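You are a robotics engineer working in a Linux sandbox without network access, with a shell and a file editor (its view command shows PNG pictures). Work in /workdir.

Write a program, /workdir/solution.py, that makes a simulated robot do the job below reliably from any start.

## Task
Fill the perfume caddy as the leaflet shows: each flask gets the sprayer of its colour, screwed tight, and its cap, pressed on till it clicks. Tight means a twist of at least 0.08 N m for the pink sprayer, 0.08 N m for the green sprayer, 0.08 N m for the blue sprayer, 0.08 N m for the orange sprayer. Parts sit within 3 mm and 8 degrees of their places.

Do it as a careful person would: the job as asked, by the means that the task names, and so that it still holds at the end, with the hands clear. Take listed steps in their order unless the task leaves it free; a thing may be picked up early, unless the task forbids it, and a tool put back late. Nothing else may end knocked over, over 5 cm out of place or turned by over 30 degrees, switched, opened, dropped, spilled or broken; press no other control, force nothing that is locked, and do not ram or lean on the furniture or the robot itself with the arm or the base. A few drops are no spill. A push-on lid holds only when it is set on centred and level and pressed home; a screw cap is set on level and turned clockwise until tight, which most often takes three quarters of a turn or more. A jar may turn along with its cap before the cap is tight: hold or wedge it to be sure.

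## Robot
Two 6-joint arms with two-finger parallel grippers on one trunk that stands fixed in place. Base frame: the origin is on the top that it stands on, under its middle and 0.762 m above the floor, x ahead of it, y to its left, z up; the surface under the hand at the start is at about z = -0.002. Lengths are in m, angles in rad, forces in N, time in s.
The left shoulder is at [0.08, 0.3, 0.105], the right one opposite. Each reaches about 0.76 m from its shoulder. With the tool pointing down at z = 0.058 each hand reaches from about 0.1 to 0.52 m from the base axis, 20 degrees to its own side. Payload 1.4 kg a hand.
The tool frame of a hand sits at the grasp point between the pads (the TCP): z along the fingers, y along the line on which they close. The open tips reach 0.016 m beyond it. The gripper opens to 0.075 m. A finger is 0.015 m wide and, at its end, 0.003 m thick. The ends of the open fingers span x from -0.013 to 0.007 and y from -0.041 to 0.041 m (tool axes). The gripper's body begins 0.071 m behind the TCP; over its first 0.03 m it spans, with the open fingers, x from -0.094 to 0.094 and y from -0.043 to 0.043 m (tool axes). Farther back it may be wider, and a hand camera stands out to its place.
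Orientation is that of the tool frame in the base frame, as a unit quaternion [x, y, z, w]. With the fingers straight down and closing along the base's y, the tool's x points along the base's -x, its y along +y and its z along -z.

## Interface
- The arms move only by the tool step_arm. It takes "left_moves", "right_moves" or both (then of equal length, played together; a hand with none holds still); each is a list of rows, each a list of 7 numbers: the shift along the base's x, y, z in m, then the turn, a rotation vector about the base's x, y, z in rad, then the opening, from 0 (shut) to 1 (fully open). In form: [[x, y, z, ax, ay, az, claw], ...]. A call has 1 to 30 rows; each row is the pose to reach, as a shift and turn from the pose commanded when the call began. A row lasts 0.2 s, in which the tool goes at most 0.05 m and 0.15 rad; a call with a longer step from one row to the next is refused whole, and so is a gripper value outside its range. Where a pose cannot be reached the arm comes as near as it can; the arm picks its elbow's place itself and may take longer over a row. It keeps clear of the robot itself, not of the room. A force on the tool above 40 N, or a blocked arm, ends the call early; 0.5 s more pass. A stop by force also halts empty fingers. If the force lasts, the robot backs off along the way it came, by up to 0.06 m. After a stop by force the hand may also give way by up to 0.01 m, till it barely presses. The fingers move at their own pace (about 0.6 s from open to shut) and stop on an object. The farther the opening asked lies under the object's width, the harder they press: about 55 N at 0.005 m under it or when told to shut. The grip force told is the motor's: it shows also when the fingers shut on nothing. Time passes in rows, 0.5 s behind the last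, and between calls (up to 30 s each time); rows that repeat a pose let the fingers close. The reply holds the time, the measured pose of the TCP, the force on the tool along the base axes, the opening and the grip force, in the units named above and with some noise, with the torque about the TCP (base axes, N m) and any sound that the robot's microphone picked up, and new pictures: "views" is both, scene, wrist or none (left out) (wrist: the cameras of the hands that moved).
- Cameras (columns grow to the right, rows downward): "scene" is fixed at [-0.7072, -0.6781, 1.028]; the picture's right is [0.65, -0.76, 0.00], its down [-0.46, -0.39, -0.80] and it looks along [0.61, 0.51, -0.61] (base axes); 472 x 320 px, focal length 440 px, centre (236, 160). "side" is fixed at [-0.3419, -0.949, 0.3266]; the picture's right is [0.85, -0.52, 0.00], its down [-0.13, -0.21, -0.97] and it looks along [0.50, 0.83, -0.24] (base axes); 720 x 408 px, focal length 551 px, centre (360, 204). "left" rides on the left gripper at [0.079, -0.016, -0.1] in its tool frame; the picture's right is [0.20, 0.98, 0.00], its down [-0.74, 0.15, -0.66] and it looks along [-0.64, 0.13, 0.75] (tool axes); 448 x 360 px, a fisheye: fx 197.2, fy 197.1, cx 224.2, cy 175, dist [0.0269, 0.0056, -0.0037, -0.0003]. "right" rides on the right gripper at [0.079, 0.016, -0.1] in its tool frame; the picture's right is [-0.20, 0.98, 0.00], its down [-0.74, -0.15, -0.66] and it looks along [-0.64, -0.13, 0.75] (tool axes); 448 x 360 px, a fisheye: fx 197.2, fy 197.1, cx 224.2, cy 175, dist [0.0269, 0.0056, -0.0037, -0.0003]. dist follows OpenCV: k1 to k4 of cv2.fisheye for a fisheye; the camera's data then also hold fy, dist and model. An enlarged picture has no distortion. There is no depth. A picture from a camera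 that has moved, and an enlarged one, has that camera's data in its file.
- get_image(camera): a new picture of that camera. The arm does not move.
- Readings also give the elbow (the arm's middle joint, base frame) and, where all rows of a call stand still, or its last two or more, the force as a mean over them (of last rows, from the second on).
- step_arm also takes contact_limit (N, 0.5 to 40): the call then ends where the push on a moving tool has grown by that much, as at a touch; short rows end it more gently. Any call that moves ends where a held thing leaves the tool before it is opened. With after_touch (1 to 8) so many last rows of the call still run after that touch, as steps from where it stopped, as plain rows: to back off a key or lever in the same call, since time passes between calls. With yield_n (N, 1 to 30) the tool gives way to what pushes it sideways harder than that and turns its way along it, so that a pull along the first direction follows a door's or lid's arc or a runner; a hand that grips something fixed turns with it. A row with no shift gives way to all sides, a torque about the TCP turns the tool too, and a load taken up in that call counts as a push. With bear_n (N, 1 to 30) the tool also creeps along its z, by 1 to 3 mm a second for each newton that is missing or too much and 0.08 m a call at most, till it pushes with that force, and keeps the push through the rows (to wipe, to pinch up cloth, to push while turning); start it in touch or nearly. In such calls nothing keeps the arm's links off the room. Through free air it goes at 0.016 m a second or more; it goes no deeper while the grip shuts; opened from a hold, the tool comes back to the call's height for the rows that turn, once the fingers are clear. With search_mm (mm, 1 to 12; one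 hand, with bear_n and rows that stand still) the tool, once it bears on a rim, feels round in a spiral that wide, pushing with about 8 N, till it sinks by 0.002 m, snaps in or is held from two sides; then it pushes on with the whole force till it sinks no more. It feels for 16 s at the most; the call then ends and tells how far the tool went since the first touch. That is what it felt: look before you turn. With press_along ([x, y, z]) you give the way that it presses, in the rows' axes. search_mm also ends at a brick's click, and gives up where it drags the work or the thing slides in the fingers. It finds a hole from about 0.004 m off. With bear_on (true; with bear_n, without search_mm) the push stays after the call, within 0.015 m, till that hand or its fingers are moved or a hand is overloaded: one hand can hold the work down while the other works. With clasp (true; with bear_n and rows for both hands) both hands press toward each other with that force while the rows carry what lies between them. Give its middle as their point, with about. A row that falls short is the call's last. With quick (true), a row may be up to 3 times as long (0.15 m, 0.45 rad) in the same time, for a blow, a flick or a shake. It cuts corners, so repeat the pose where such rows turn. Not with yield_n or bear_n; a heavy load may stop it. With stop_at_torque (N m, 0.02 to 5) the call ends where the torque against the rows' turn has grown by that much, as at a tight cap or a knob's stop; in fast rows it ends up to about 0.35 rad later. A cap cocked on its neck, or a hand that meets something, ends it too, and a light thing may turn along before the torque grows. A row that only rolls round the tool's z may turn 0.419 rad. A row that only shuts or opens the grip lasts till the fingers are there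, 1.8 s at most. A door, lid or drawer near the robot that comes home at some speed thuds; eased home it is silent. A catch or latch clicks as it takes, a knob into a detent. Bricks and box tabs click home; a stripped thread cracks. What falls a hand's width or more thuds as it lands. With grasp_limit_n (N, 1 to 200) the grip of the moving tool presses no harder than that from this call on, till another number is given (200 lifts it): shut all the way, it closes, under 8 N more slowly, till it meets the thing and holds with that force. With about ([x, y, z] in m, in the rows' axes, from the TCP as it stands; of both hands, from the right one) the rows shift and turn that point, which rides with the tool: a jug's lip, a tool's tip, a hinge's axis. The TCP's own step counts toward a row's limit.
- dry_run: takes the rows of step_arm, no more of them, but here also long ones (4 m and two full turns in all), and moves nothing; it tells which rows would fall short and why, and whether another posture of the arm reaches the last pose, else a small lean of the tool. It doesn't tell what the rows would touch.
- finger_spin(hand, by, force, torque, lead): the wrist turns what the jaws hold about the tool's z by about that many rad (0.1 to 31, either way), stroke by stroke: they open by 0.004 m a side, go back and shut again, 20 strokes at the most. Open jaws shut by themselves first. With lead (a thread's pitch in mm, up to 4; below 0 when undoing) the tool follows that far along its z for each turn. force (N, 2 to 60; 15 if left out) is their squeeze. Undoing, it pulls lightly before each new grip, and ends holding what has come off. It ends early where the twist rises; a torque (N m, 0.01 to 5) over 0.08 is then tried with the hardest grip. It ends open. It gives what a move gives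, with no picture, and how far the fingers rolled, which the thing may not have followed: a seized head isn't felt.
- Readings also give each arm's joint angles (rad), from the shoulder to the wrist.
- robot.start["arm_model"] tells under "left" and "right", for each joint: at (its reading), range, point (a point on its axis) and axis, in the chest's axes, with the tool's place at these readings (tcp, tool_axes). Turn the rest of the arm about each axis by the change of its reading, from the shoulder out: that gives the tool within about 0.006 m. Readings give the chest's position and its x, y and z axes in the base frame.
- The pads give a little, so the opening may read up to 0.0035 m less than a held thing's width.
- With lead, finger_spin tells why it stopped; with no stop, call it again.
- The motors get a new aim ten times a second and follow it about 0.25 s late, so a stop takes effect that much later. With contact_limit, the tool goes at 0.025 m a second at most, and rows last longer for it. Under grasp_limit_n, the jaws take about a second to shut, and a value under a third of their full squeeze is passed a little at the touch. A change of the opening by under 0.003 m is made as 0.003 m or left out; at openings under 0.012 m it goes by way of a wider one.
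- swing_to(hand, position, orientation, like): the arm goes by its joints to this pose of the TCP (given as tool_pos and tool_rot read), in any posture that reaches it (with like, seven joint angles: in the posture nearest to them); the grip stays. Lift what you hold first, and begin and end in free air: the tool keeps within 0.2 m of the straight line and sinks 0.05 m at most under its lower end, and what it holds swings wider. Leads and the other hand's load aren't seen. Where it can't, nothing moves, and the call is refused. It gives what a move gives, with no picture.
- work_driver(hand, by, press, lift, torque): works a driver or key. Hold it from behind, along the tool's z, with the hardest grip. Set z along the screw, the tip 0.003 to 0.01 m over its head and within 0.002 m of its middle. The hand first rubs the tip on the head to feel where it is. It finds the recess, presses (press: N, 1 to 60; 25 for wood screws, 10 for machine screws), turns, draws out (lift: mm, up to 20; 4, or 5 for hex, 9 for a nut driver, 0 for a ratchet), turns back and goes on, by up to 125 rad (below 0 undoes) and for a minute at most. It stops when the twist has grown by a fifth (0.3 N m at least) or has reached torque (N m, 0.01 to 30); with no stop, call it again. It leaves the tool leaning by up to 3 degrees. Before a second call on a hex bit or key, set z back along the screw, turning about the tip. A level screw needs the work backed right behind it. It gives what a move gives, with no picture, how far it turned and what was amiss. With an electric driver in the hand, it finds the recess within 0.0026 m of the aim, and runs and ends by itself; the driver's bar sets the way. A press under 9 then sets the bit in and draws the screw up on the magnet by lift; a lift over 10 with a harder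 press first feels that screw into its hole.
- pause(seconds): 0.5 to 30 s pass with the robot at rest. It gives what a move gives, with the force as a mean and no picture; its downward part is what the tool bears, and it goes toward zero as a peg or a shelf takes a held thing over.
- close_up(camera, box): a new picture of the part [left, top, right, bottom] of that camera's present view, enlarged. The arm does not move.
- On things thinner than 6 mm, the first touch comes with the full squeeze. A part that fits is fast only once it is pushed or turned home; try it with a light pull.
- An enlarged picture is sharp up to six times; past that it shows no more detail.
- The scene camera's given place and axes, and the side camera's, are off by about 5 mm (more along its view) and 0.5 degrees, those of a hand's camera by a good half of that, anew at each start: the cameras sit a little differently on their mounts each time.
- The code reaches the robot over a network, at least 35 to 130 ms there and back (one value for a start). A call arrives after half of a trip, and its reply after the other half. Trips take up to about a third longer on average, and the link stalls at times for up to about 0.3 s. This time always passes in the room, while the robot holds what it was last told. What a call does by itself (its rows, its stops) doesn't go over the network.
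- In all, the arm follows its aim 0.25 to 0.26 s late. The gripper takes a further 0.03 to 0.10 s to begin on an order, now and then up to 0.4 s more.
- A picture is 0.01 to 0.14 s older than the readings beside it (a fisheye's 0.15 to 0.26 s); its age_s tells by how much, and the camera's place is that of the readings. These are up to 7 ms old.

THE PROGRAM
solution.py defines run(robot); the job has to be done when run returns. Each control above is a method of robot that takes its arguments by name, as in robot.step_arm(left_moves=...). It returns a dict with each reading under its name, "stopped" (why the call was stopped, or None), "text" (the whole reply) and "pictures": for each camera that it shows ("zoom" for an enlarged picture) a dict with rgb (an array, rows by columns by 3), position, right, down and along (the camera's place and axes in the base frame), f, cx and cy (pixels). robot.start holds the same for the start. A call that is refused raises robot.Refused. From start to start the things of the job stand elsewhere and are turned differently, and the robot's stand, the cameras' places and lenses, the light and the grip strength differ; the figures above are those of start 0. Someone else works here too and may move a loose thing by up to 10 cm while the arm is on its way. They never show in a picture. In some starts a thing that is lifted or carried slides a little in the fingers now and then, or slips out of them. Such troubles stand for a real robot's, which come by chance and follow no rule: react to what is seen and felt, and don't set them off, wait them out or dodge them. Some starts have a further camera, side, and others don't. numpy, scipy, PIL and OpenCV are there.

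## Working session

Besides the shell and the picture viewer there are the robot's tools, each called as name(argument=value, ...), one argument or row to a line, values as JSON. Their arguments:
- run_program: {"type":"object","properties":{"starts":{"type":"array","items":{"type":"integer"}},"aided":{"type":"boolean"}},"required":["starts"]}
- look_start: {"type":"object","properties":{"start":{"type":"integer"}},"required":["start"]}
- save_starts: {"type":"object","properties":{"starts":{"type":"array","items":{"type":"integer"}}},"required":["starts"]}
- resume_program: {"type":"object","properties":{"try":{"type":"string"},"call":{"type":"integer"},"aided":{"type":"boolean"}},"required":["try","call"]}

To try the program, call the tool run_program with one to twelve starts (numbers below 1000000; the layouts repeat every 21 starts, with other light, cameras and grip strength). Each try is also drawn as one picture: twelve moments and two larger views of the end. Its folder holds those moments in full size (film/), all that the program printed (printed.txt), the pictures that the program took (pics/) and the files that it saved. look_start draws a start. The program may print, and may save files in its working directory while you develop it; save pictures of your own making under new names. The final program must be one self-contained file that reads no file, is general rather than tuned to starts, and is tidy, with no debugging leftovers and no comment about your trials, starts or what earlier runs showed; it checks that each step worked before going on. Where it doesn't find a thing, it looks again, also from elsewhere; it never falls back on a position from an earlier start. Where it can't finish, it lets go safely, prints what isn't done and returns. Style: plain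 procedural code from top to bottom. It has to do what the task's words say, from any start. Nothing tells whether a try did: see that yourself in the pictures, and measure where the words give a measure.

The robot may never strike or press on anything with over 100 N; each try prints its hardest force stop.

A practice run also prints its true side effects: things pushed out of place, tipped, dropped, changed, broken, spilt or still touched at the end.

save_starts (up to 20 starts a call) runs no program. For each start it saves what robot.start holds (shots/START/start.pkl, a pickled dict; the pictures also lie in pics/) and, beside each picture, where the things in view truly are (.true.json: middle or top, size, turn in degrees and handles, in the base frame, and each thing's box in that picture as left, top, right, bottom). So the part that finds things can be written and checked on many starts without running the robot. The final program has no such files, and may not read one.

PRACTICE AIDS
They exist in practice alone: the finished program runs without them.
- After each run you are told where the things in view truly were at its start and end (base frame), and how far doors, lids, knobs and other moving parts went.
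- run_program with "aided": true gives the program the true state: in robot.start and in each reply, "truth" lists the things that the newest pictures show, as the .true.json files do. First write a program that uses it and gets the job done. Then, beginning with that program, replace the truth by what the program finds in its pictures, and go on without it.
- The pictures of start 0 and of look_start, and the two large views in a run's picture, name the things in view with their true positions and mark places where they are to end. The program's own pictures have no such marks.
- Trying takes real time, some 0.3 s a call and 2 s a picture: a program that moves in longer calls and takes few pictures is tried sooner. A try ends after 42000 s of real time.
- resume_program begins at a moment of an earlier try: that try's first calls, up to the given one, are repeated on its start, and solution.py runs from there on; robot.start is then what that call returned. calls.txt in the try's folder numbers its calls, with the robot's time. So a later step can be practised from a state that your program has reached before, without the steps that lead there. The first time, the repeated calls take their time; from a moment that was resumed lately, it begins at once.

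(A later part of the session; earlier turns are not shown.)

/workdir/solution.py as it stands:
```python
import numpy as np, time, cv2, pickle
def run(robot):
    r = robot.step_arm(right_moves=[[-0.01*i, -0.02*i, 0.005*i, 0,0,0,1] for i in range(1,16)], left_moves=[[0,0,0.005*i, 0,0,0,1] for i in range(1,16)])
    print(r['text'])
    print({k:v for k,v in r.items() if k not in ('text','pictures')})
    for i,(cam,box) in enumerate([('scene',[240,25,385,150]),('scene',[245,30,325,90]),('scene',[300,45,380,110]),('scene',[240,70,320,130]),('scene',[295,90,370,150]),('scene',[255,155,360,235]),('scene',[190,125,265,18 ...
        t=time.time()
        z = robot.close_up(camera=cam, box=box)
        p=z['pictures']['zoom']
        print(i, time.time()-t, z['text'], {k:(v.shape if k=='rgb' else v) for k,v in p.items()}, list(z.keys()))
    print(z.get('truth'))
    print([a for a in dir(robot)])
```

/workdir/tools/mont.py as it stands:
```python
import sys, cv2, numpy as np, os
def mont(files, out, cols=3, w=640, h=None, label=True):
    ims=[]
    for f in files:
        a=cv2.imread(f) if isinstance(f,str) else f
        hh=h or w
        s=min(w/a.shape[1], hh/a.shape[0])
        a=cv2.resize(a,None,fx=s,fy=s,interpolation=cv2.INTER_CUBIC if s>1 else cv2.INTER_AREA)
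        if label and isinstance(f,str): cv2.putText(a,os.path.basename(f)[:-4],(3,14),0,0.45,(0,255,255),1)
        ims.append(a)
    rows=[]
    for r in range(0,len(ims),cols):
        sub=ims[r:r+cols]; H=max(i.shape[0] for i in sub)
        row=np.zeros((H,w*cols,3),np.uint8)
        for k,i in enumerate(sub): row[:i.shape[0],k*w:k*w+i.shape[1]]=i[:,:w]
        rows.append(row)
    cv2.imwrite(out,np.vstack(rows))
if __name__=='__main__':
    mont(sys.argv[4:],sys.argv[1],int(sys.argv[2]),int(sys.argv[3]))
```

View /tmp/a.png

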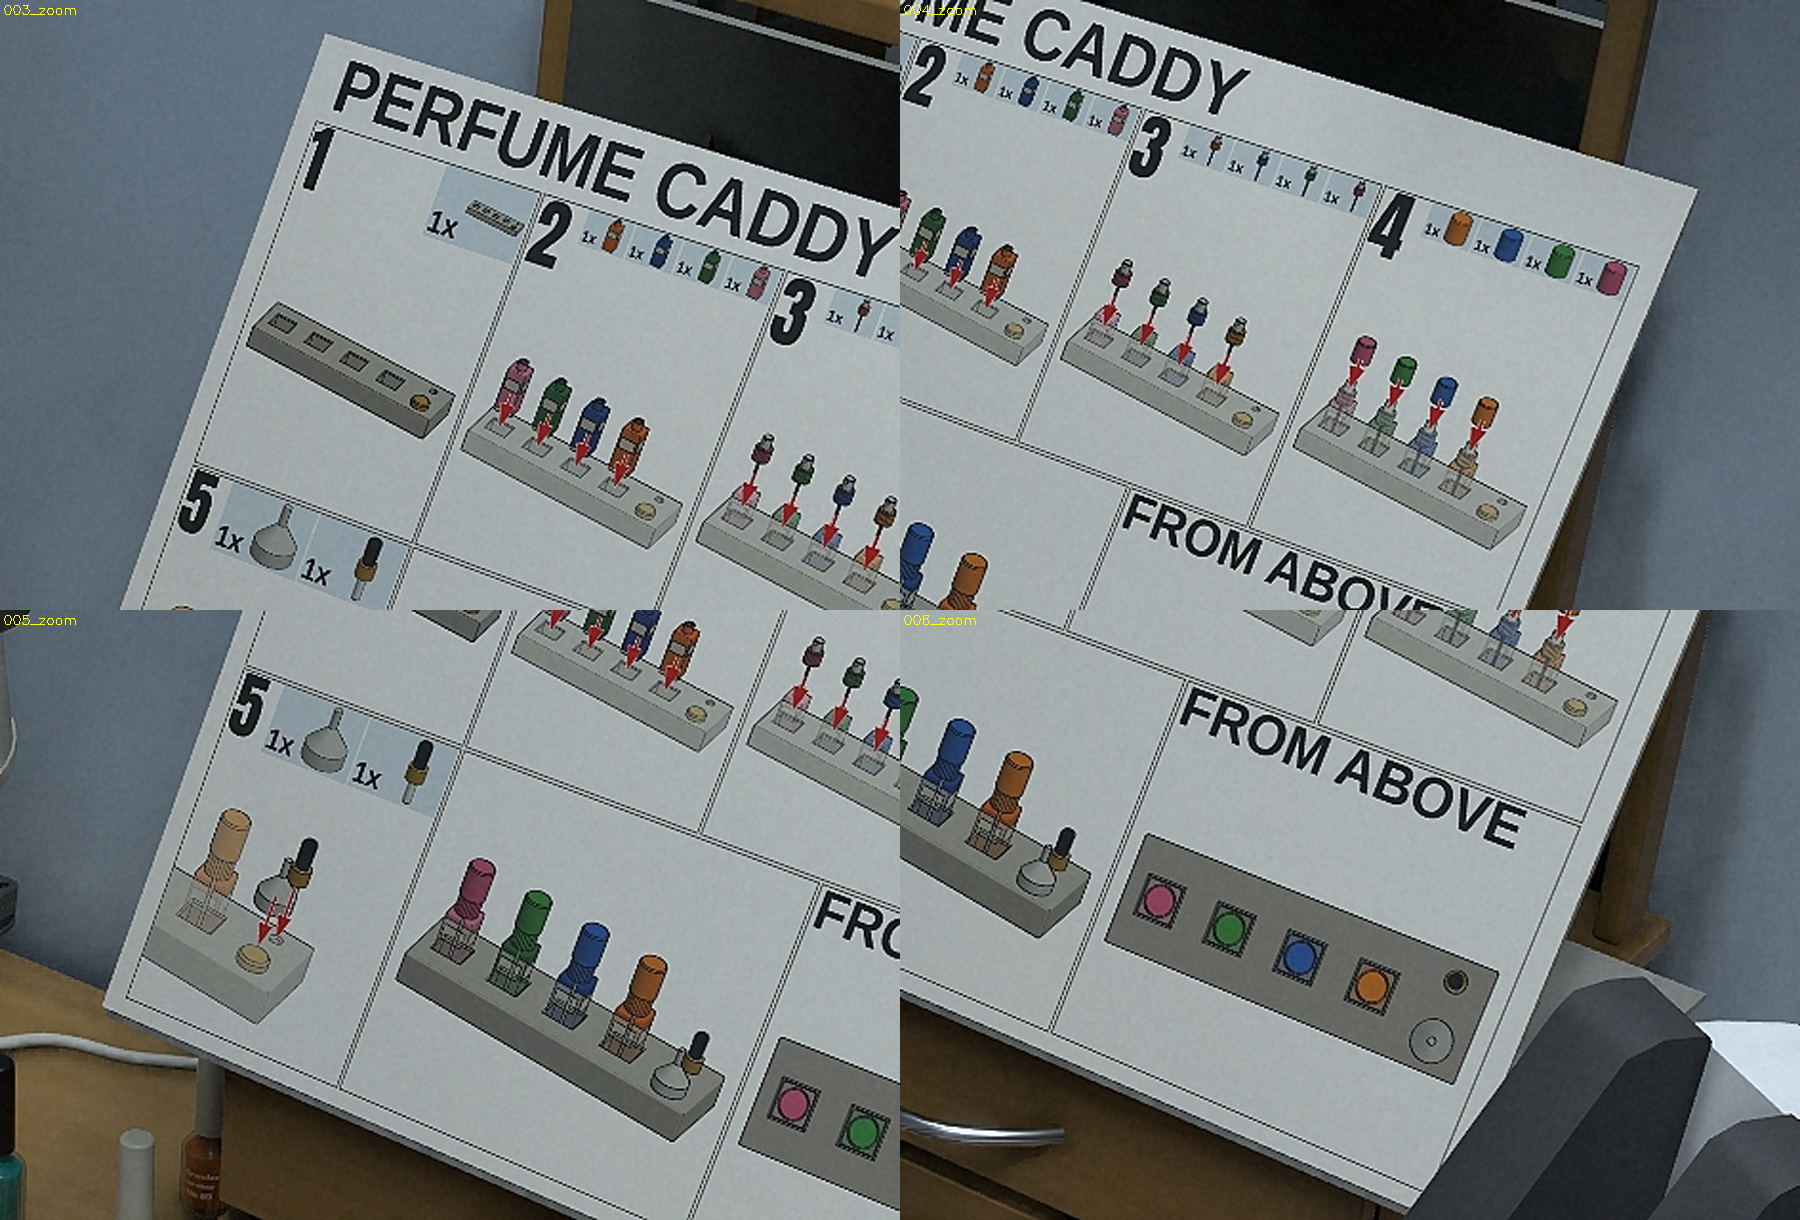

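View /tmp/b.png

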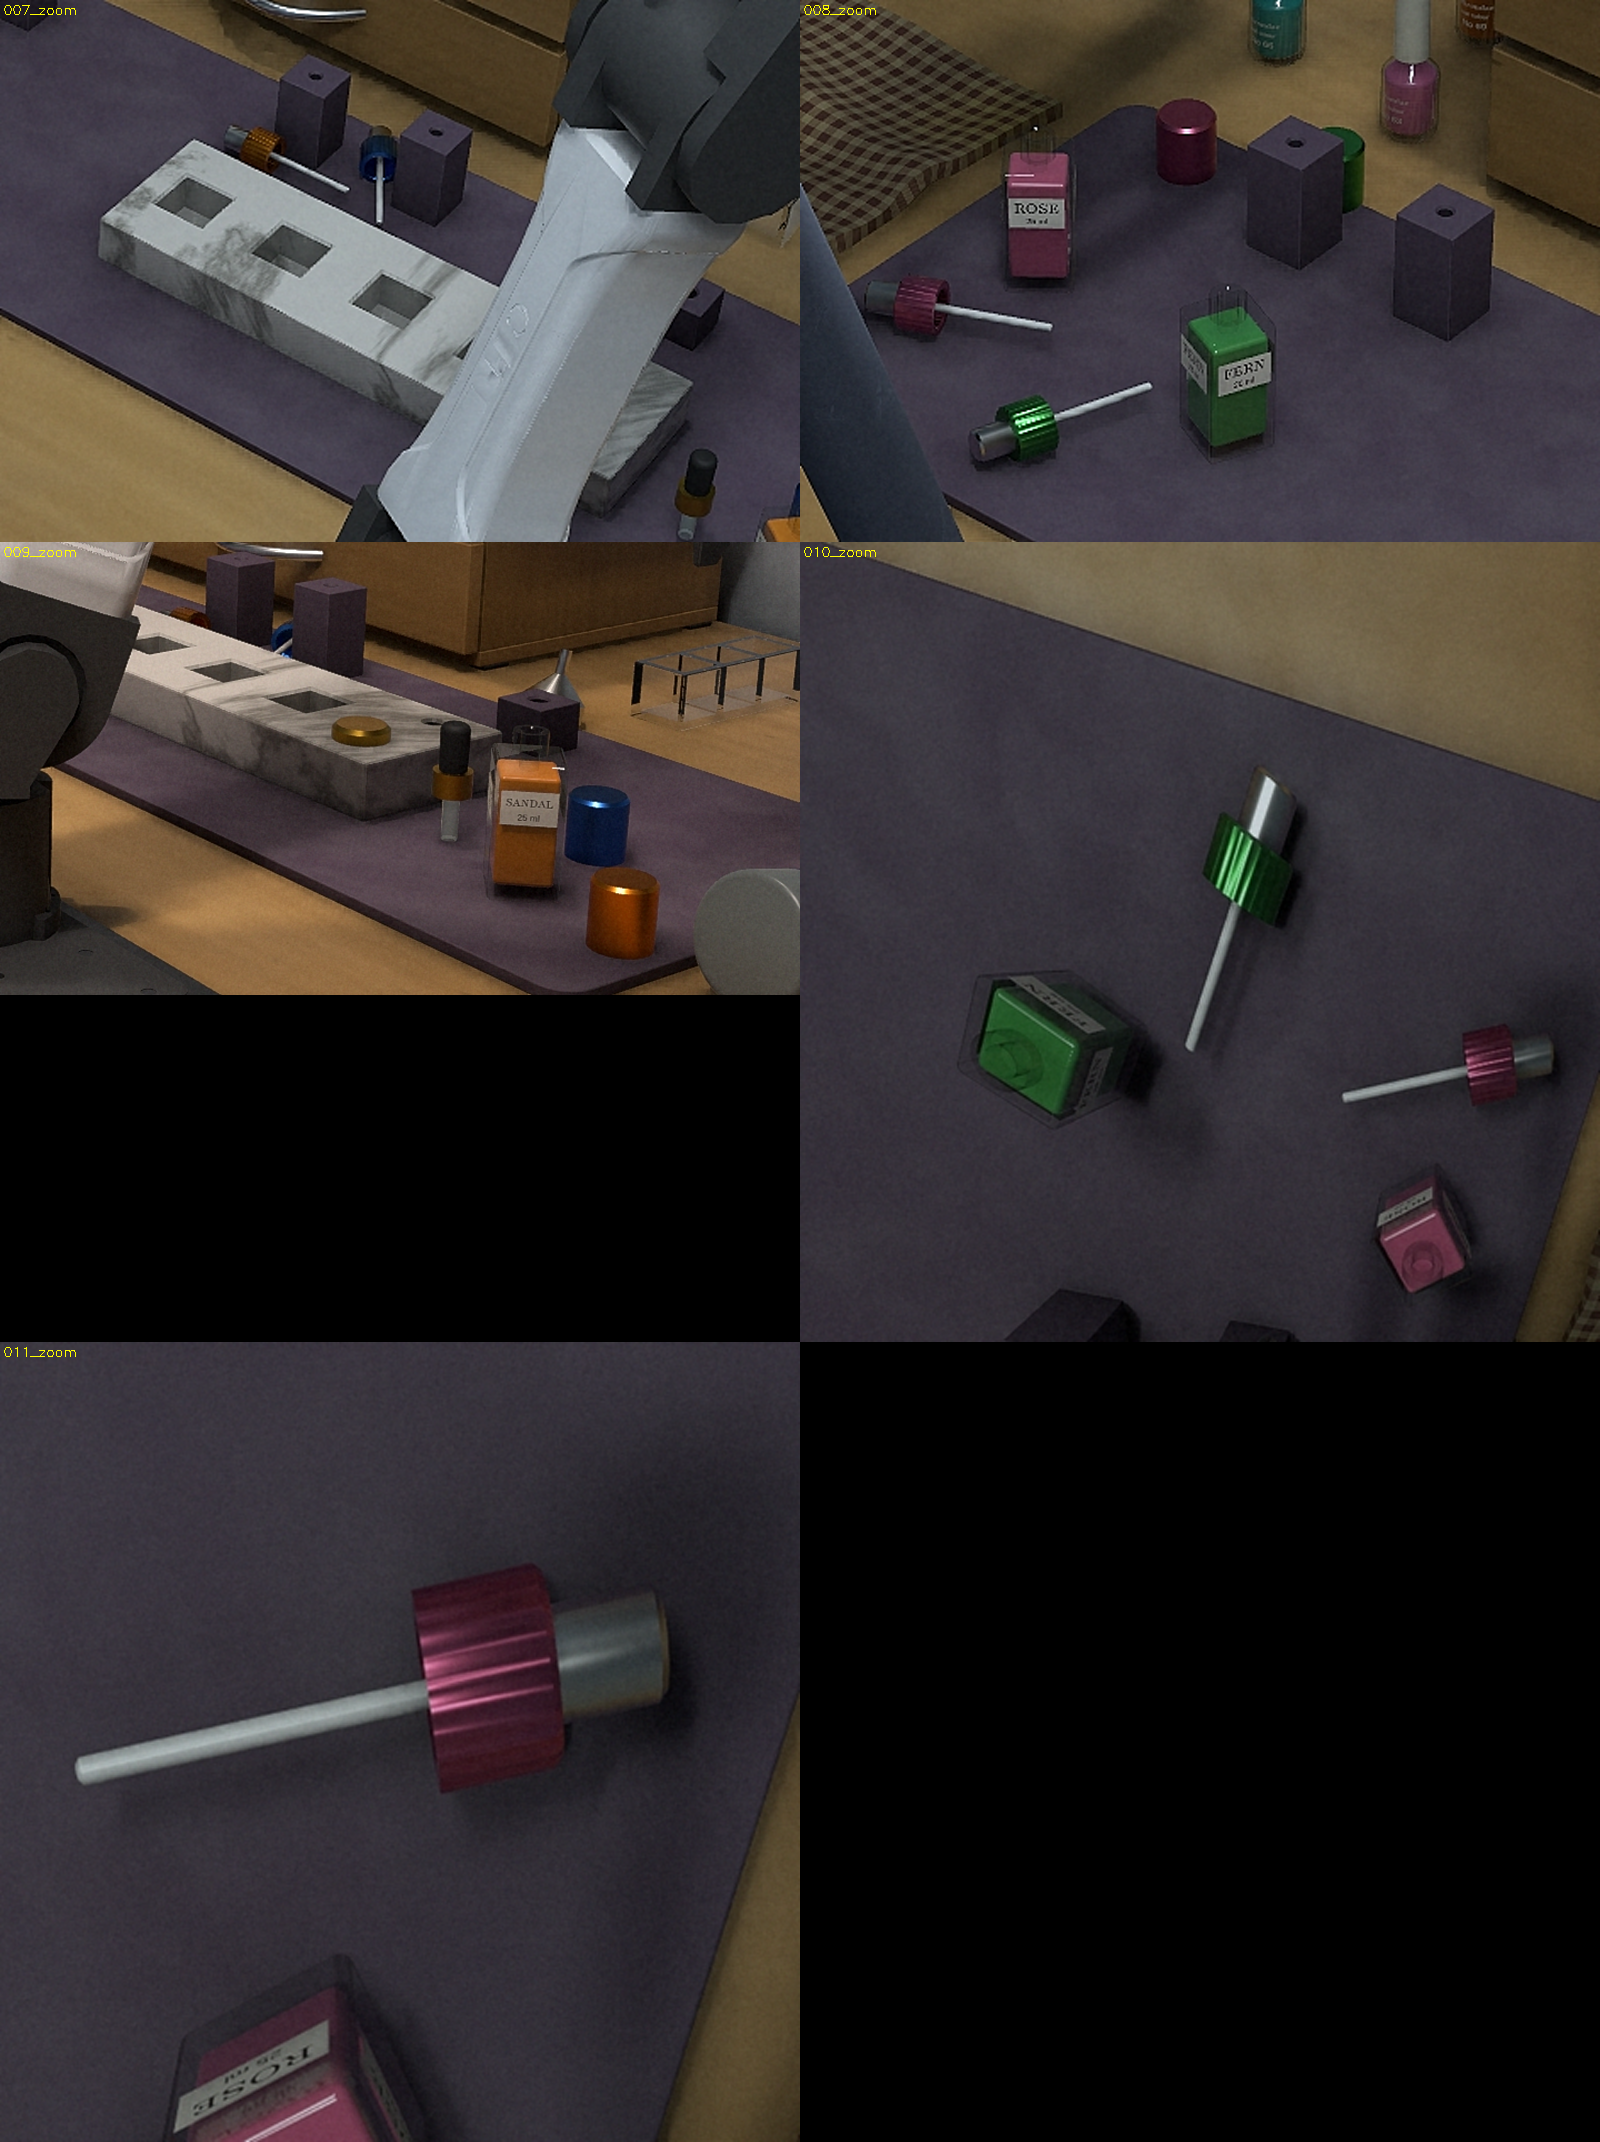

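```bash
cd /workdir
mkdir -p dev; cat > dev/kin.py <<'EOF'
import numpy as np, cv2, pickle, time
from scipy.spatial.transform import Rotation as Rot
JI=[0,1,3,4,5,6]
def rv(v): return cv2.Rodrigues(np.asarray(v,float))[0]
def logr(R): return Rot.from_matrix(R).as_rotvec()
DOWN=np.diag([-1.,1,-1])
def Rz(a): return rv([0,0,a])
def make_arm(start,h):
    m=start['arm_model'][h]; c=np.array(start['chest position'])
    ax=np.array(m['axis'])[JI]; ax/=np.linalg.norm(ax,axis=1)[:,None]
    return dict(at=np.array(m['at'])[JI],rng=np.array(m['range'])[JI],pt=np.array(m['point'])[JI]+c,ax=ax,tcp=np.array(m['tcp'])+c,R=Rot.from_matrix(np.array(m['tool_axes']).T).as_matrix())
def fk(A,q,full=False):
    R=np.eye(3); t=np.zeros(3); P=[];W=[]
    for j in range(6):
        P.append(R@A['pt'][j]+t); W.append(R@A['ax'][j])
        Rj=rv(A['ax'][j]*(q[j]-A['at'][j]))
        t=t+R@(A['pt'][j]-Rj@A['pt'][j]); R=R@Rj
    p=R@A['tcp']+t
    if full: return p,R@A['R'],np.array(P),np.array(W)
    return p,R@A['R']
def ik(A,p,R,q0=None,n=40):
    q=np.array(A['at'] if q0 is None else q0,float)
    for i in range(n):
        pp,RR,P,W=fk(A,q,True)
        e=np.r_[p-pp,0.2*logr(R@RR.T)]
        if np.abs(e).max()<1e-6: break
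        J=np.vstack([np.cross(W,pp-P).T,0.2*W.T])
        d=np.linalg.solve(J.T@J+1e-5*np.eye(6),J.T@e)
        q=q+d*min(1,0.4/np.abs(d).max())
    marg=min((q-A['rng'][:,0]).min(),(A['rng'][:,1]-q).min())
    return q,(marg if np.abs(e).max()<1e-4 else -9)
def pose(r,h): return np.array(r[h+'_tool_pos']),Rot.from_quat(r[h+'_tool_rot']).as_matrix()
def joints(r,h): return np.array(r[h+'_joint angles'])[JI]
def rows(r,h,p,R,g,v=0.03,w=0.12,hold=1):
    p0,R0=pose(r,h); d=p-p0; a=logr(R@R0.T)
    n=int(max(1,np.ceil(np.linalg.norm(d)/v),np.ceil(np.linalg.norm(a)/w)))
    return [list(map(float,[*(d*min(i,n)/n),*(a*min(i,n)/n),g])) for i in range(1,n+1+hold)]
EOF
python3 - <<'EOF'
import sys; sys.path.insert(0,'dev')
from kin import *
s=pickle.load(open('shots/0/start.pkl','rb'))
A=make_arm(s,'right')
print(fk(A,np.array([-0.538, 0.312, 1.335, 1.531, 1.583, -0.529])))
# max height for tool down / tilts vs radius
for tilt in (-40,-30,-20,-10,0,10,20,30,45,70,90):
    out=[]
    for x in (0.16,0.2,0.25,0.3,0.35,0.4,0.45,0.5,0.55,0.6,0.65):
        ok=[z for z in np.arange(0.01,0.45,0.01) if ik(A,np.array([x,-0.3,z]),rv([0,-np.radians(tilt),0])@DOWN)[1]>0.0]
        out.append(f'{min(ok):.2f}-{max(ok):.2f}' if ok else '    -    ')
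    print(tilt,out)
EOF
```

```text
(array([ 0.30802703, -0.47615479,  0.15889368]), array([[-0.99925409,  0.00901047, -0.03755102],
       [ 0.00870971,  0.99992873,  0.00816524],
       [ 0.03762192,  0.00783209, -0.99926135]]))
-40 ['0.01-0.08', '0.01-0.07', '0.01-0.05', '0.01-0.01', '    -    ', '    -    ', '    -    ', '    -    ', '    -    ', '    -    ', '    -    ']
-30 ['0.01-0.10', '0.01-0.10', '0.01-0.08', '0.01-0.06', '0.01-0.02', '    -    ', '    -    ', '    -    ', '    -    ', '    -    ', '    -    ']
-20 ['0.01-0.11', '0.01-0.12', '0.01-0.11', '0.01-0.10', '0.01-0.07', '0.01-0.03', '    -    ', '    -    ', '    -    ', '    -    ', '    -    ']
-10 ['0.01-0.13', '0.01-0.14', '0.01-0.14', '0.01-0.14', '0.01-0.12', '0.01-0.09', '0.01-0.05', '    -    ', '    -    ', '    -    ', '    -    ']
0 ['0.01-0.14', '0.01-0.16', '0.01-0.17', '0.01-0.17', '0.01-0.17', '0.01-0.15', '0.01-0.12', '0.01-0.06', '    -    ', '    -    ', '    -    ']
10 ['0.01-0.16', '0.01-0.19', '0.01-0.21', '0.01-0.21', '0.01-0.21', '0.01-0.20', '0.01-0.17', '0.01-0.14', '0.01-0.06', '    -    ', '    -    ']
20 ['0.01-0.19', '0.01-0.22', '0.01-0.24', '0.01-0.25', '0.01-0.26', '0.01-0.25', '0.01-0.23', '0.01-0.20', '0.01-0.15', '0.01-0.05', '    -    ']
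30 ['0.01-0.22', '0.01-0.25', '0.01-0.28', '0.01-0.30', '0.01-0.30', '0.01-0.30', '0.01-0.28', '0.01-0.26', '0.01-0.21', '0.01-0.14', '0.01-0.04']
45 ['0.07-0.29', '0.01-0.32', '0.01-0.35', '0.01-0.37', '0.01-0.37', '0.01-0.37', '0.01-0.36', '0.01-0.33', '0.01-0.30', '0.01-0.25', '0.01-0.18']
70 ['0.21-0.43', '0.18-0.44', '0.11-0.44', '0.07-0.44', '0.05-0.44', '0.01-0.44', '0.01-0.44', '0.01-0.44', '0.01-0.42', '0.01-0.39', '0.01-0.35']
90 ['0.31-0.44', '0.28-0.44', '0.24-0.44', '0.15-0.44', '0.15-0.44', '0.10-0.44', '0.08-0.44', '0.06-0.44', '0.03-0.44', '0.01-0.44', '0.01-0.44']
```

```bash
cd /workdir; cat > dev/exp1.py <<'EOF'
def run(robot):
    r=robot.start; log=[('start',None,None,r)]
    A={h:make_arm(r,h) for h in ('left','right')}
    rng=np.random.default_rng(1)
    def go(h,p,R,g=1,pic=True):
        nonlocal r
        t=time.time()
        rw=rows(r,h,p,R,g)
        r=robot.step_arm(**{h+'_moves':rw[:30]})
        p1,R1=pose(r,h)
        print(h,len(rw),'%.1f'%(time.time()-t),np.round(p,3),np.round(1000*(p1-p),1),np.round(np.degrees(logr(R1@R.T)),1),r[h+'_force'],r['stopped'])
        if pic:
            im=robot.get_image(camera=h)
            log.append((h,dict(r),None,im))
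    for h,s in (('right',-1),('left',1)):
        go(h,np.array([0.3,0.3*s,0.15]),DOWN)
    for h,s in (('right',-1),('left',1)):
        n=0; last=0
        while n<45:
            p=np.array([rng.uniform(0.2,0.42),s*rng.uniform(-0.02,0.42 if s<0 else 0.3),rng.uniform(0.125,0.2)])
            if abs(p[1])<0.28 and p[0]>0.33: continue
            az=np.arctan2(p[1]-0.3*s,p[0]-0.06)
            yaw=az+rng.uniform(-1.6,1.6)
            if abs(yaw-last)>1.8: continue
            R=rv([rng.normal()*0.2,rng.normal()*0.2,0])@Rz(yaw)@DOWN
            if R[2,2]>-0.88 or ik(A[h],p,R)[1]<0.05: continue
            last=yaw
            go(h,p,R); n+=1
        go(h,np.array([0.3,0.3*s,0.15]),DOWN)
    for c in ('scene','side'): log.append((c,dict(r),None,robot.get_image(camera=c)))
    pickle.dump(log,open('log.pkl','wb'))
EOF
cat dev/kin.py dev/exp1.py > solution.py
```

```text
(no output)
```

run_program(
  starts=[0,1,2],
  aided=true,
)

```text
start 0: the program ran to its end; ended at 241 s after 190 calls; force stops 0; side effects: none; picture: runs/003_start0/film.png
truly, at the start (base frame, m): pink scent flask middle [0.311, 0.293, 0.038], turned 40.0 degrees; green scent flask middle [0.28, 0.167, 0.038], turned -23.0 degrees; blue scent flask middle [0.432, -0.437, 0.038], turned -158.0 degrees; orange scent flask middle [0.262, -0.395, 0.038], turned -132.0 degrees; little funnel middle [0.457, -0.231, 0.019], turned 124.0 degrees; dropper middle [0.278, -0.338, 0.03], turned -47.0 degrees; pink sprayer middle [0.262, 0.29, 0.014], turned -156.0 degrees; pink flask cap middle [0.406, 0.298, 0.017], turned 74.0 degrees; green sprayer middle [0.239, 0.214, 0.014], turned -109.0 degrees; green flask cap middle [0.431, 0.239, 0.017], turned -92.0 degrees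; blue sprayer middle [0.395, -0.09, 0.014], turned 123.0 degrees; blue flask cap middle [0.318, -0.383, 0.017], turned -69.0 degrees; orange sprayer middle [0.373, -0.046, 0.014], turned -178.0 degrees; orange flask cap middle [0.254, -0.454, 0.017], turned -147.0 degrees; lipstick stand middle [0.55, -0.256, 0.013], turned 91.0 degrees; perfume caddy middle [0.299, -0.155, 0.021], turned -89.0 degrees
truly, at the end (base frame, m): pink scent flask middle [0.311, 0.293, 0.038], turned 40.0 degrees; green scent flask middle [0.28, 0.167, 0.038], turned -23.0 degrees; blue scent flask middle [0.432, -0.437, 0.038], turned -158.0 degrees; orange scent flask middle [0.262, -0.395, 0.038], turned -132.0 degrees; little funnel middle [0.457, -0.231, 0.019], turned 124.0 degrees; dropper middle [0.278, -0.338, 0.03], turned -47.0 degrees; pink sprayer middle [0.262, 0.29, 0.014], turned -156.0 degrees; pink flask cap middle [0.406, 0.298, 0.017], turned 74.0 degrees; green sprayer middle [0.239, 0.214, 0.014], turned -109.0 degrees; green flask cap middle [0.431, 0.239, 0.017], turned -92.0 degrees; blue sprayer middle [0.395, -0.09, 0.014], turned 123.0 degrees; blue flask cap middle [0.318, -0.383, 0.017], turned -69.0 degrees; orange sprayer middle [0.373, -0.046, 0.014], turned -178.0 degrees; orange flask cap middle [0.254, -0.454, 0.017], turned -147.0 degrees; perfume caddy middle [0.299, -0.155, 0.021], turned -89.0 degrees; nail polish cap middle [0.497, 0.252, 0.043], turned -92.0 degrees
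.4 -0. ] [0.1 0.7 0.1] [1.8, -1.6, 1.6] None
left 17 2.3 [0.245 0.283 0.163] [ 1.7  0.8 -0.7] [ 0.8 -0.3 -0.8] [-1.1, -1.6, -2.3] None
left 7 1.1 [0.249 0.132 0.143] [-2.7 -0.1  1. ] [-0.7 -0.2  0.2] [-2.7, 3.1, -2.1] None
left 9 1.3 [0.203 0.268 0.128] [-1.   0.4  0.4] [0.8 0.1 0.5] [1.1, -1.3, 2.7] None
left 12 1.6 [0.289 0.099 0.135] [-0.   2.3 -2.7] [ 0.5 -0.4  0.1] [-3.4, 1.8, -1.3] None
left 8 1.2 [0.314 0.299 0.144] [ 1.8 -7.9 -0.8] [-0.5  0.8  0.1] [0.0, -0.1, -1.1] None
left 11 1.5 [0.314 0.02  0.125] [-0.2  2.8  3.3] [-0.4 -0.9 -0.1] [-5.1, 8.0, -4.1] None
left 15 2.0 [0.283 0.068 0.176] [ 3.4 -0.  -2.5] [-0.  -0.5  0.4] [2.7, -2.7, 2.5] None
left 11 1.5 [ 0.226 -0.012  0.17 ] [-0.3  4.3  0.9] [0.8 0.2 0.2] [1.4, -2.2, 1.7] None
left 11 1.6 [0.289 0.253 0.136] [-0.  -3.5  0.7] [-0.3 -0.1 -1.4] [0.5, -1.9, 0.2] None
left 6 1.1 [0.238 0.129 0.129] [-0.6  3.3  0.4] [ 0.1 -0.7  0.3] [-0.6, 4.0, -2.1] None
left 8 1.2 [0.264 0.03  0.163] [-3.5 -1.2 -2.7] [ 1.3  1.1 -0.1] [0.2, -2.0, -1.2] None
left 10 1.4 [0.328 0.086 0.165] [-1.7 -2.   2. ] [-0.2 -1.1 -1. ] [-3.3, 2.1, -2.2] None
left 15 2.2 [0.272 0.281 0.15 ] [3.6 1.5 1.2] [ 0.3 -0.   0.4] [1.2, 0.6, -0.2] None
left 9 1.4 [0.283 0.068 0.143] [-2.   0.6  1.3] [-0.6 -0.3  0.4] [0.8, 1.3, 0.5] None
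left 12 1.7 [0.227 0.239 0.139] [ 2.3 -2.   0. ] [ 0.9 -0.6  0.4] [1.4, -2.6, 1.5] None
left 5 1.0 [0.316 0.274 0.138] [-1.6 -2.2 -2.2] [-0.7 -0.1 -0.7] [-0.5, -0.4, 0.0] None
left 11 1.7 [0.206 0.157 0.136] [0.3 5.2 0.2] [ 0.9 -0.1  1. ] [2.5, -1.0, 0.5] None
left 13 1.8 [0.268 0.156 0.144] [-0.1 -2.1  0.8] [-0.4 -0.5 -1.1] [-2.3, 0.1, -0.1] None
left 10 1.4 [0.321 0.285 0.135] [ 0.5 -1.9 -2.3] [-0.  -0.   0.1] [-2.6, -0.9, -2.1] None
left 10 1.6 [0.276 0.186 0.146] [-0.3  2.9  0.1] [ 0.4 -0.1  0.9] [-0.7, 0.5, -0.7] None
left 5 0.9 [0.303 0.105 0.13 ] [-1.3 -0.9  3.5] [-0.  -0.7 -0.7] [-1.2, 1.0, -1.1] None
left 16 2.1 [0.303 0.279 0.197] [ 1.3 -0.4 -1. ] [0.8 0.8 0.6] [1.9, -2.1, 1.8] None
left 11 1.6 [0.202 0.015 0.135] [2.3 0.9 1.5] [-0.8 -0.9 -0.2] [-1.1, 4.3, -1.4] None
left 6 1.0 [0.229 0.148 0.169] [-1.3 -7.  -1. ] [-0.1  0.6 -0. ] [0.6, -2.2, 1.7] None
left 5 0.9 [0.201 0.25  0.156] [-1.9  8.1  2. ] [ 0.7 -0.1  0.4] [-0.5, -1.0, 3.0] None
left 12 1.6 [0.249 0.155 0.197] [ 0.9 -1.5 -4.3] [-0.5 -0.5 -0.2] [-2.1, 2.9, -2.7] None
left 14 2.0 [0.301 0.199 0.181] [-0.1  0.6  2.1] [ 0.3 -0.4  0.1] [0.5, -3.2, 2.5] None
left 14 1.9 [0.3  0.3  0.15] [-0.8 -0.9 -1.4] [ 0.2 -0.7 -0.5] [-2.6, -0.7, -1.6] None

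start 1: the program ran to its end; ended at 235 s after 190 calls; force stops 0; side effects: none; picture: runs/003_start1/film.png
truly, at the start (base frame, m): pink scent flask middle [0.249, 0.294, 0.039], turned 22.0 degrees; green scent flask middle [0.269, 0.123, 0.039], turned 149.0 degrees; blue scent flask middle [0.264, -0.464, 0.039], turned -96.0 degrees; orange scent flask middle [0.206, -0.429, 0.039], turned 162.0 degrees; little funnel middle [0.364, -0.361, 0.023], turned -98.0 degrees; dropper middle [0.422, -0.113, 0.032], turned 75.0 degrees; pink sprayer middle [0.408, 0.086, 0.016], turned -92.0 degrees; pink flask cap middle [0.461, 0.278, 0.019], turned 174.0 degrees; green sprayer middle [0.37, 0.277, 0.016], turned 3.0 degrees; green flask cap middle [0.351, 0.181, 0.019], turned 167.0 degrees; blue sprayer middle [0.404, -0.275, 0.01], turned 87.0 degrees; blue flask cap middle [0.287, -0.405, 0.019], turned -110.0 degrees; orange sprayer middle [0.419, -0.164, 0.016], turned -51.0 degrees; orange flask cap middle [0.352, -0.453, 0.019], turned 29.0 degrees; nail polish cap middle [0.54, 0.275, 0.044], turned -90.0 degrees; perfume caddy middle [0.27, -0.181, 0.023], turned -96.0 degrees
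truly, at the end (base frame, m): pink scent flask middle [0.249, 0.294, 0.039], turned 22.0 degrees; green scent flask middle [0.269, 0.123, 0.039], turned 149.0 degrees; blue scent flask middle [0.264, -0.464, 0.039], turned -96.0 degrees; orange scent flask middle [0.206, -0.429, 0.039], turned 162.0 degrees; little funnel middle [0.364, -0.361, 0.023], turned -98.0 degrees; dropper middle [0.422, -0.113, 0.032], turned 75.0 degrees; pink sprayer middle [0.408, 0.086, 0.016], turned -92.0 degrees; pink flask cap middle [0.461, 0.278, 0.019], turned 174.0 degrees; green sprayer middle [0.37, 0.277, 0.016], turned 3.0 degrees; green flask cap middle [0.351, 0.181, 0.019], turned 167.0 degrees; blue sprayer middle [0.404, -0.275, 0.01], turned 87.0 degrees; blue flask cap middle [0.287, -0.405, 0.019], turned -110.0 degrees; orange sprayer middle [0.419, -0.164, 0.016], turned -51.0 degrees; orange flask cap middle [0.352, -0.453, 0.019], turned 29.0 degrees; perfume caddy middle [0.27, -0.181, 0.023], turned -96.0 degrees; checked cloth middle [0.357, 0.445, 0.003], its own corners [[0.242, 0.345, 0.003], [0.447, 0.324, 0.003], [0.465, 0.537, 0.005], [0.257, 0.555, 0.002]], 98% lying open
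.  -4.4 -0.7] [0.  0.7 0. ] [1.4, -2.2, 1.8] None
left 17 2.4 [0.245 0.283 0.163] [2.3 2.4 0.4] [ 1.1 -0.2 -1.2] [2.7, -0.2, 1.8] None
left 7 1.1 [0.249 0.132 0.143] [-3.  -0.5 -0.4] [-0.8 -0.4  0.7] [1.1, 0.6, -0.2] None
left 9 1.5 [0.203 0.268 0.128] [ 1.7 -2.1  1.6] [ 0.4 -0.3  0.3] [-1.7, -1.4, -0.7] None
left 12 1.7 [0.289 0.099 0.135] [-3.4  5.6 -0.8] [ 0.1 -0.  -0.2] [-2.7, 2.3, -0.8] None
left 8 1.2 [0.314 0.299 0.144] [ 1.9 -5.7 -3.3] [-0.5  1.1  0.5] [-1.0, -0.1, -1.3] None
left 11 1.6 [0.314 0.02  0.125] [0.7 3.7 6.1] [-0.3 -1.3 -0.4] [3.4, -2.0, 1.2] None
left 15 2.0 [0.283 0.068 0.176] [ 2.4 -3.7 -4.3] [ 0.5 -0.5  0.6] [2.9, -2.7, 1.5] None
left 11 1.5 [ 0.226 -0.012  0.17 ] [-1.2  2.2  1.5] [ 0.5  0.2 -0.3] [1.9, -2.8, 1.7] None
left 11 1.6 [0.289 0.253 0.136] [-2.6 -1.8  0.9] [-0.5  0.3 -0.7] [-0.3, -0.4, 0.3] None
left 6 1.0 [0.238 0.129 0.129] [ 0.8  3.1 -1.7] [ 0.  -0.7 -0.2] [-0.9, 2.1, -1.4] None
left 8 1.2 [0.264 0.03  0.163] [-0.6 -0.8 -2.4] [1.  0.6 0.1] [3.0, -4.6, 2.3] None
left 10 1.4 [0.328 0.086 0.165] [-1.3 -1.6  3.3] [-0.5 -0.9 -0.8] [-2.1, 2.9, -1.1] None
left 15 1.9 [0.272 0.281 0.15 ] [4.3 1.8 1.5] [ 0.3 -0.1 -0. ] [1.6, -0.9, 2.0] None
left 9 1.3 [0.283 0.068 0.143] [-1.7  1.8 -0.1] [-0.1  0.1  0.5] [-3.1, 3.0, -1.1] None
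left 12 1.9 [0.227 0.239 0.139] [ 1.6 -5.3 -0.8] [ 0.5 -0.4  0.4] [0.4, -2.1, 0.8] None
left 5 0.9 [0.316 0.274 0.138] [-3.5  1.5 -0.9] [-0.9  0.2 -0.8] [-4.1, 0.1, -1.8] None
left 11 1.6 [0.206 0.157 0.136] [1.5 1.7 0.6] [ 0.9 -0.2  1.2] [1.2, -0.6, 1.0] None
left 13 1.8 [0.268 0.156 0.144] [-2.1 -1.7 -0.9] [-0.4 -0.5 -1.4] [-2.0, 1.5, -1.1] None
left 10 1.5 [0.321 0.285 0.135] [ 0.1 -0.7 -0.2] [-0.3  0.   0.2] [-3.7, -0.1, -3.4] None
left 10 1.5 [0.276 0.186 0.146] [ 1.3  2.1 -0.1] [ 0.5 -0.3  1. ] [-3.6, 1.2, -2.2] None
left 5 0.9 [0.303 0.105 0.13 ] [-2.2 -0.8  0.6] [-0.  -0.3 -0.8] [-4.6, 1.4, -2.3] None
left 16 2.2 [0.303 0.279 0.197] [ 2.4  0.6 -0.7] [0.4 0.5 0.5] [1.2, -0.1, -0.4] None
left 11 1.6 [0.202 0.015 0.135] [1.  0.9 1.1] [-0.8 -0.4 -0.5] [-1.3, 4.8, -2.3] None
left 6 1.0 [0.229 0.148 0.169] [-0.6 -3.1 -2. ] [-0.2  0.5  0.4] [2.3, -1.7, 2.1] None
left 5 0.9 [0.201 0.25  0.156] [0.6 1.  2.9] [ 0.4 -0.2  0.4] [-0.3, -1.8, 1.6] None
left 12 1.7 [0.249 0.155 0.197] [-1.1  1.9 -2.2] [-0.1 -0.2 -0.5] [-1.5, 2.9, -2.3] None
left 14 2.0 [0.301 0.199 0.181] [ 0.5 -0.8  1.8] [ 0.4 -0.1  0.2] [0.7, -2.3, 1.5] None
left 14 2.0 [0.3  0.3  0.15] [-1.7  0.  -1.3] [ 0.5 -0.5 -0.6] [-3.1, 0.1, -2.0] None

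start 2: the program ran to its end; ended at 251 s after 190 calls; force stops 0; side effects: none; picture: runs/003_start2/film.png
truly, at the start (base frame, m): pink scent flask middle [0.32, 0.181, 0.037], turned 176.0 degrees; green scent flask middle [0.262, 0.279, 0.037], turned 62.0 degrees; blue scent flask middle [0.361, -0.452, 0.037], turned 10.0 degrees; orange scent flask middle [0.421, -0.445, 0.037], turned 126.0 degrees; little funnel middle [0.406, -0.212, 0.021], turned 33.0 degrees; dropper middle [0.357, -0.31, 0.03], turned 64.0 degrees; pink sprayer middle [0.379, 0.233, 0.014], turned -171.0 degrees; pink flask cap middle [0.254, 0.184, 0.017], turned -107.0 degrees; green sprayer middle [0.335, 0.13, 0.014], turned 65.0 degrees; green flask cap middle [0.269, 0.128, 0.017], turned -143.0 degrees; blue sprayer middle [0.397, -0.12, 0.045], turned -91.0 degrees; blue flask cap middle [0.232, -0.362, 0.017], turned -33.0 degrees; orange sprayer middle [0.398, -0.045, 0.045], turned -91.0 degrees; orange flask cap middle [0.259, -0.418, 0.017], turned -6.0 degrees; nail polish cap middle [0.504, 0.244, 0.042], turned -94.0 degrees; nail polish cap middle [0.515, 0.324, 0.042], turned -85.0 degrees
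truly, at the end (base frame, m): pink scent flask middle [0.32, 0.181, 0.037], turned 176.0 degrees; green scent flask middle [0.262, 0.279, 0.037], turned 62.0 degrees; blue scent flask middle [0.361, -0.452, 0.037], turned 10.0 degrees; orange scent flask middle [0.421, -0.445, 0.037], turned 126.0 degrees; little funnel middle [0.406, -0.212, 0.021], turned 33.0 degrees; dropper middle [0.357, -0.31, 0.03], turned 64.0 degrees; pink sprayer middle [0.379, 0.233, 0.014], turned -171.0 degrees; pink flask cap middle [0.254, 0.184, 0.017], turned -107.0 degrees; green sprayer middle [0.335, 0.13, 0.014], turned 65.0 degrees; green flask cap middle [0.269, 0.128, 0.017], turned -143.0 degrees; blue sprayer middle [0.397, -0.12, 0.045], turned -91.0 degrees; blue flask cap middle [0.232, -0.362, 0.017], turned -33.0 degrees; orange sprayer middle [0.398, -0.045, 0.045], turned -91.0 degrees; orange flask cap middle [0.259, -0.418, 0.017], turned -6.0 degrees; perfume caddy middle [0.292, -0.157, 0.021], turned -91.0 degrees; checked cloth middle [0.315, 0.475, 0.001], its own corners [[0.212, 0.363, 0.001], [0.418, 0.364, 0.001], [0.414, 0.577, 0.003], [0.206, 0.574, 0.0]], 98% lying open
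0.167] [ 0.2 -3.3 -1.7] [ 0.5  0.8 -0.2] [2.4, -2.9, 0.6] None
left 17 2.2 [0.245 0.283 0.163] [2.1 1.8 1.4] [ 1.2 -0.2 -0.7] [1.6, -0.6, 1.2] None
left 7 1.1 [0.249 0.132 0.143] [-4.1  0.6 -0.7] [-0.6 -0.5  0.4] [-2.7, 2.1, -1.8] None
left 9 1.3 [0.203 0.268 0.128] [ 3.4 -2.5  1.6] [0.6 0.2 0.1] [1.3, -1.5, 2.3] None
left 12 1.6 [0.289 0.099 0.135] [-2.9  4.2 -1.6] [ 0.6 -0.1  0.3] [-2.3, 2.0, -1.0] None
left 8 1.2 [0.314 0.299 0.144] [ 0.2 -4.7 -3.2] [-0.8  1.  -0.1] [1.4, -1.2, -0.6] None
left 11 1.6 [0.314 0.02  0.125] [0.6 1.6 5.9] [-0.2 -1.  -0.2] [-4.1, 4.2, -2.4] None
left 15 2.0 [0.283 0.068 0.176] [ 3.1 -1.  -4.9] [ 0.5 -0.4  0.6] [3.3, -1.9, 1.0] None
left 11 1.5 [ 0.226 -0.012  0.17 ] [-0.9  1.3  1.4] [ 0.3  0.5 -0.2] [1.9, -3.0, 1.1] None
left 11 1.7 [0.289 0.253 0.136] [-0.9 -2.6  1. ] [-0.1  0.3 -0.9] [1.8, -2.2, 1.6] None
left 6 1.0 [0.238 0.129 0.129] [0.4 4.1 0.5] [-0.1 -1.2  0.2] [-1.1, 3.6, -1.9] None
left 8 1.3 [0.264 0.03  0.163] [-2.8 -0.2 -6.3] [ 1.2  1.1 -0.3] [1.7, -1.3, 0.9] None
left 10 1.4 [0.328 0.086 0.165] [ 0.  -2.3  7.4] [-0.6 -1.4 -0.7] [-3.5, 2.3, -2.3] None
left 15 2.1 [0.272 0.281 0.15 ] [3.3 1.  0.4] [0.3 0.3 0.1] [3.6, -1.7, 2.7] None
left 9 1.4 [0.283 0.068 0.143] [-1.2  2.3 -0.8] [-0.6  0.1  0.3] [-3.4, 4.1, -2.7] None
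left 12 1.8 [0.227 0.239 0.139] [ 1.6 -4.4  0.3] [ 0.6 -0.5  0.4] [1.2, -2.9, 1.5] None
left 5 0.9 [0.316 0.274 0.138] [-2.7  0.5 -1. ] [-0.7  0.1 -0.7] [-3.2, 0.0, -0.6] None
left 11 1.6 [0.206 0.157 0.136] [2.1 2.3 0.8] [0.9 0.1 1.3] [2.6, -0.8, 2.3] None
left 13 1.8 [0.268 0.156 0.144] [-2.8 -1.2 -0.6] [-0.3 -0.6 -1.3] [-0.6, -0.9, 0.9] None
left 10 1.6 [0.321 0.285 0.135] [-0.1 -1.6 -0.4] [-0.4  0.2  0.1] [-3.1, -0.5, -2.2] None
left 10 1.7 [0.276 0.186 0.146] [ 1.5  3.  -0.4] [ 0.7 -0.4  1.1] [-2.6, 2.2, -1.4] None
left 6 1.1 [0.303 0.105 0.13 ] [-2.9  0.2  2.3] [-0.4 -0.3 -1.1] [-3.8, 1.3, -1.1] None
left 16 2.1 [0.303 0.279 0.197] [ 3.  -1.8 -1.6] [0.3 0.5 0.7] [2.0, -2.9, 2.3] None
left 11 1.6 [0.202 0.015 0.135] [1.2 1.8 1.7] [-1.1 -0.5 -0.1] [0.4, 2.3, 0.1] None
left 6 1.0 [0.229 0.148 0.169] [-0.2 -4.2 -2.6] [ 0.2  0.7 -0.3] [1.9, -2.7, 2.5] None
left 5 1.0 [0.201 0.25  0.156] [-0.9  2.9  3. ] [0.4 0.2 0.1] [0.5, -2.5, 1.4] None
left 12 1.7 [0.249 0.155 0.197] [-0.3  0.1 -3. ] [ 0.  -0.1 -0. ] [-0.8, 2.8, -2.8] None
left 14 2.1 [0.301 0.199 0.181] [ 0.1 -0.7  0.9] [ 0.1 -0.1  0.3] [-0.5, -0.4, 0.1] None
left 14 2.0 [0.3  0.3  0.15] [-0.8  0.5  0.2] [ 0.3 -0.7 -0.7] [-3.3, -0.4, -2.0] None
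```

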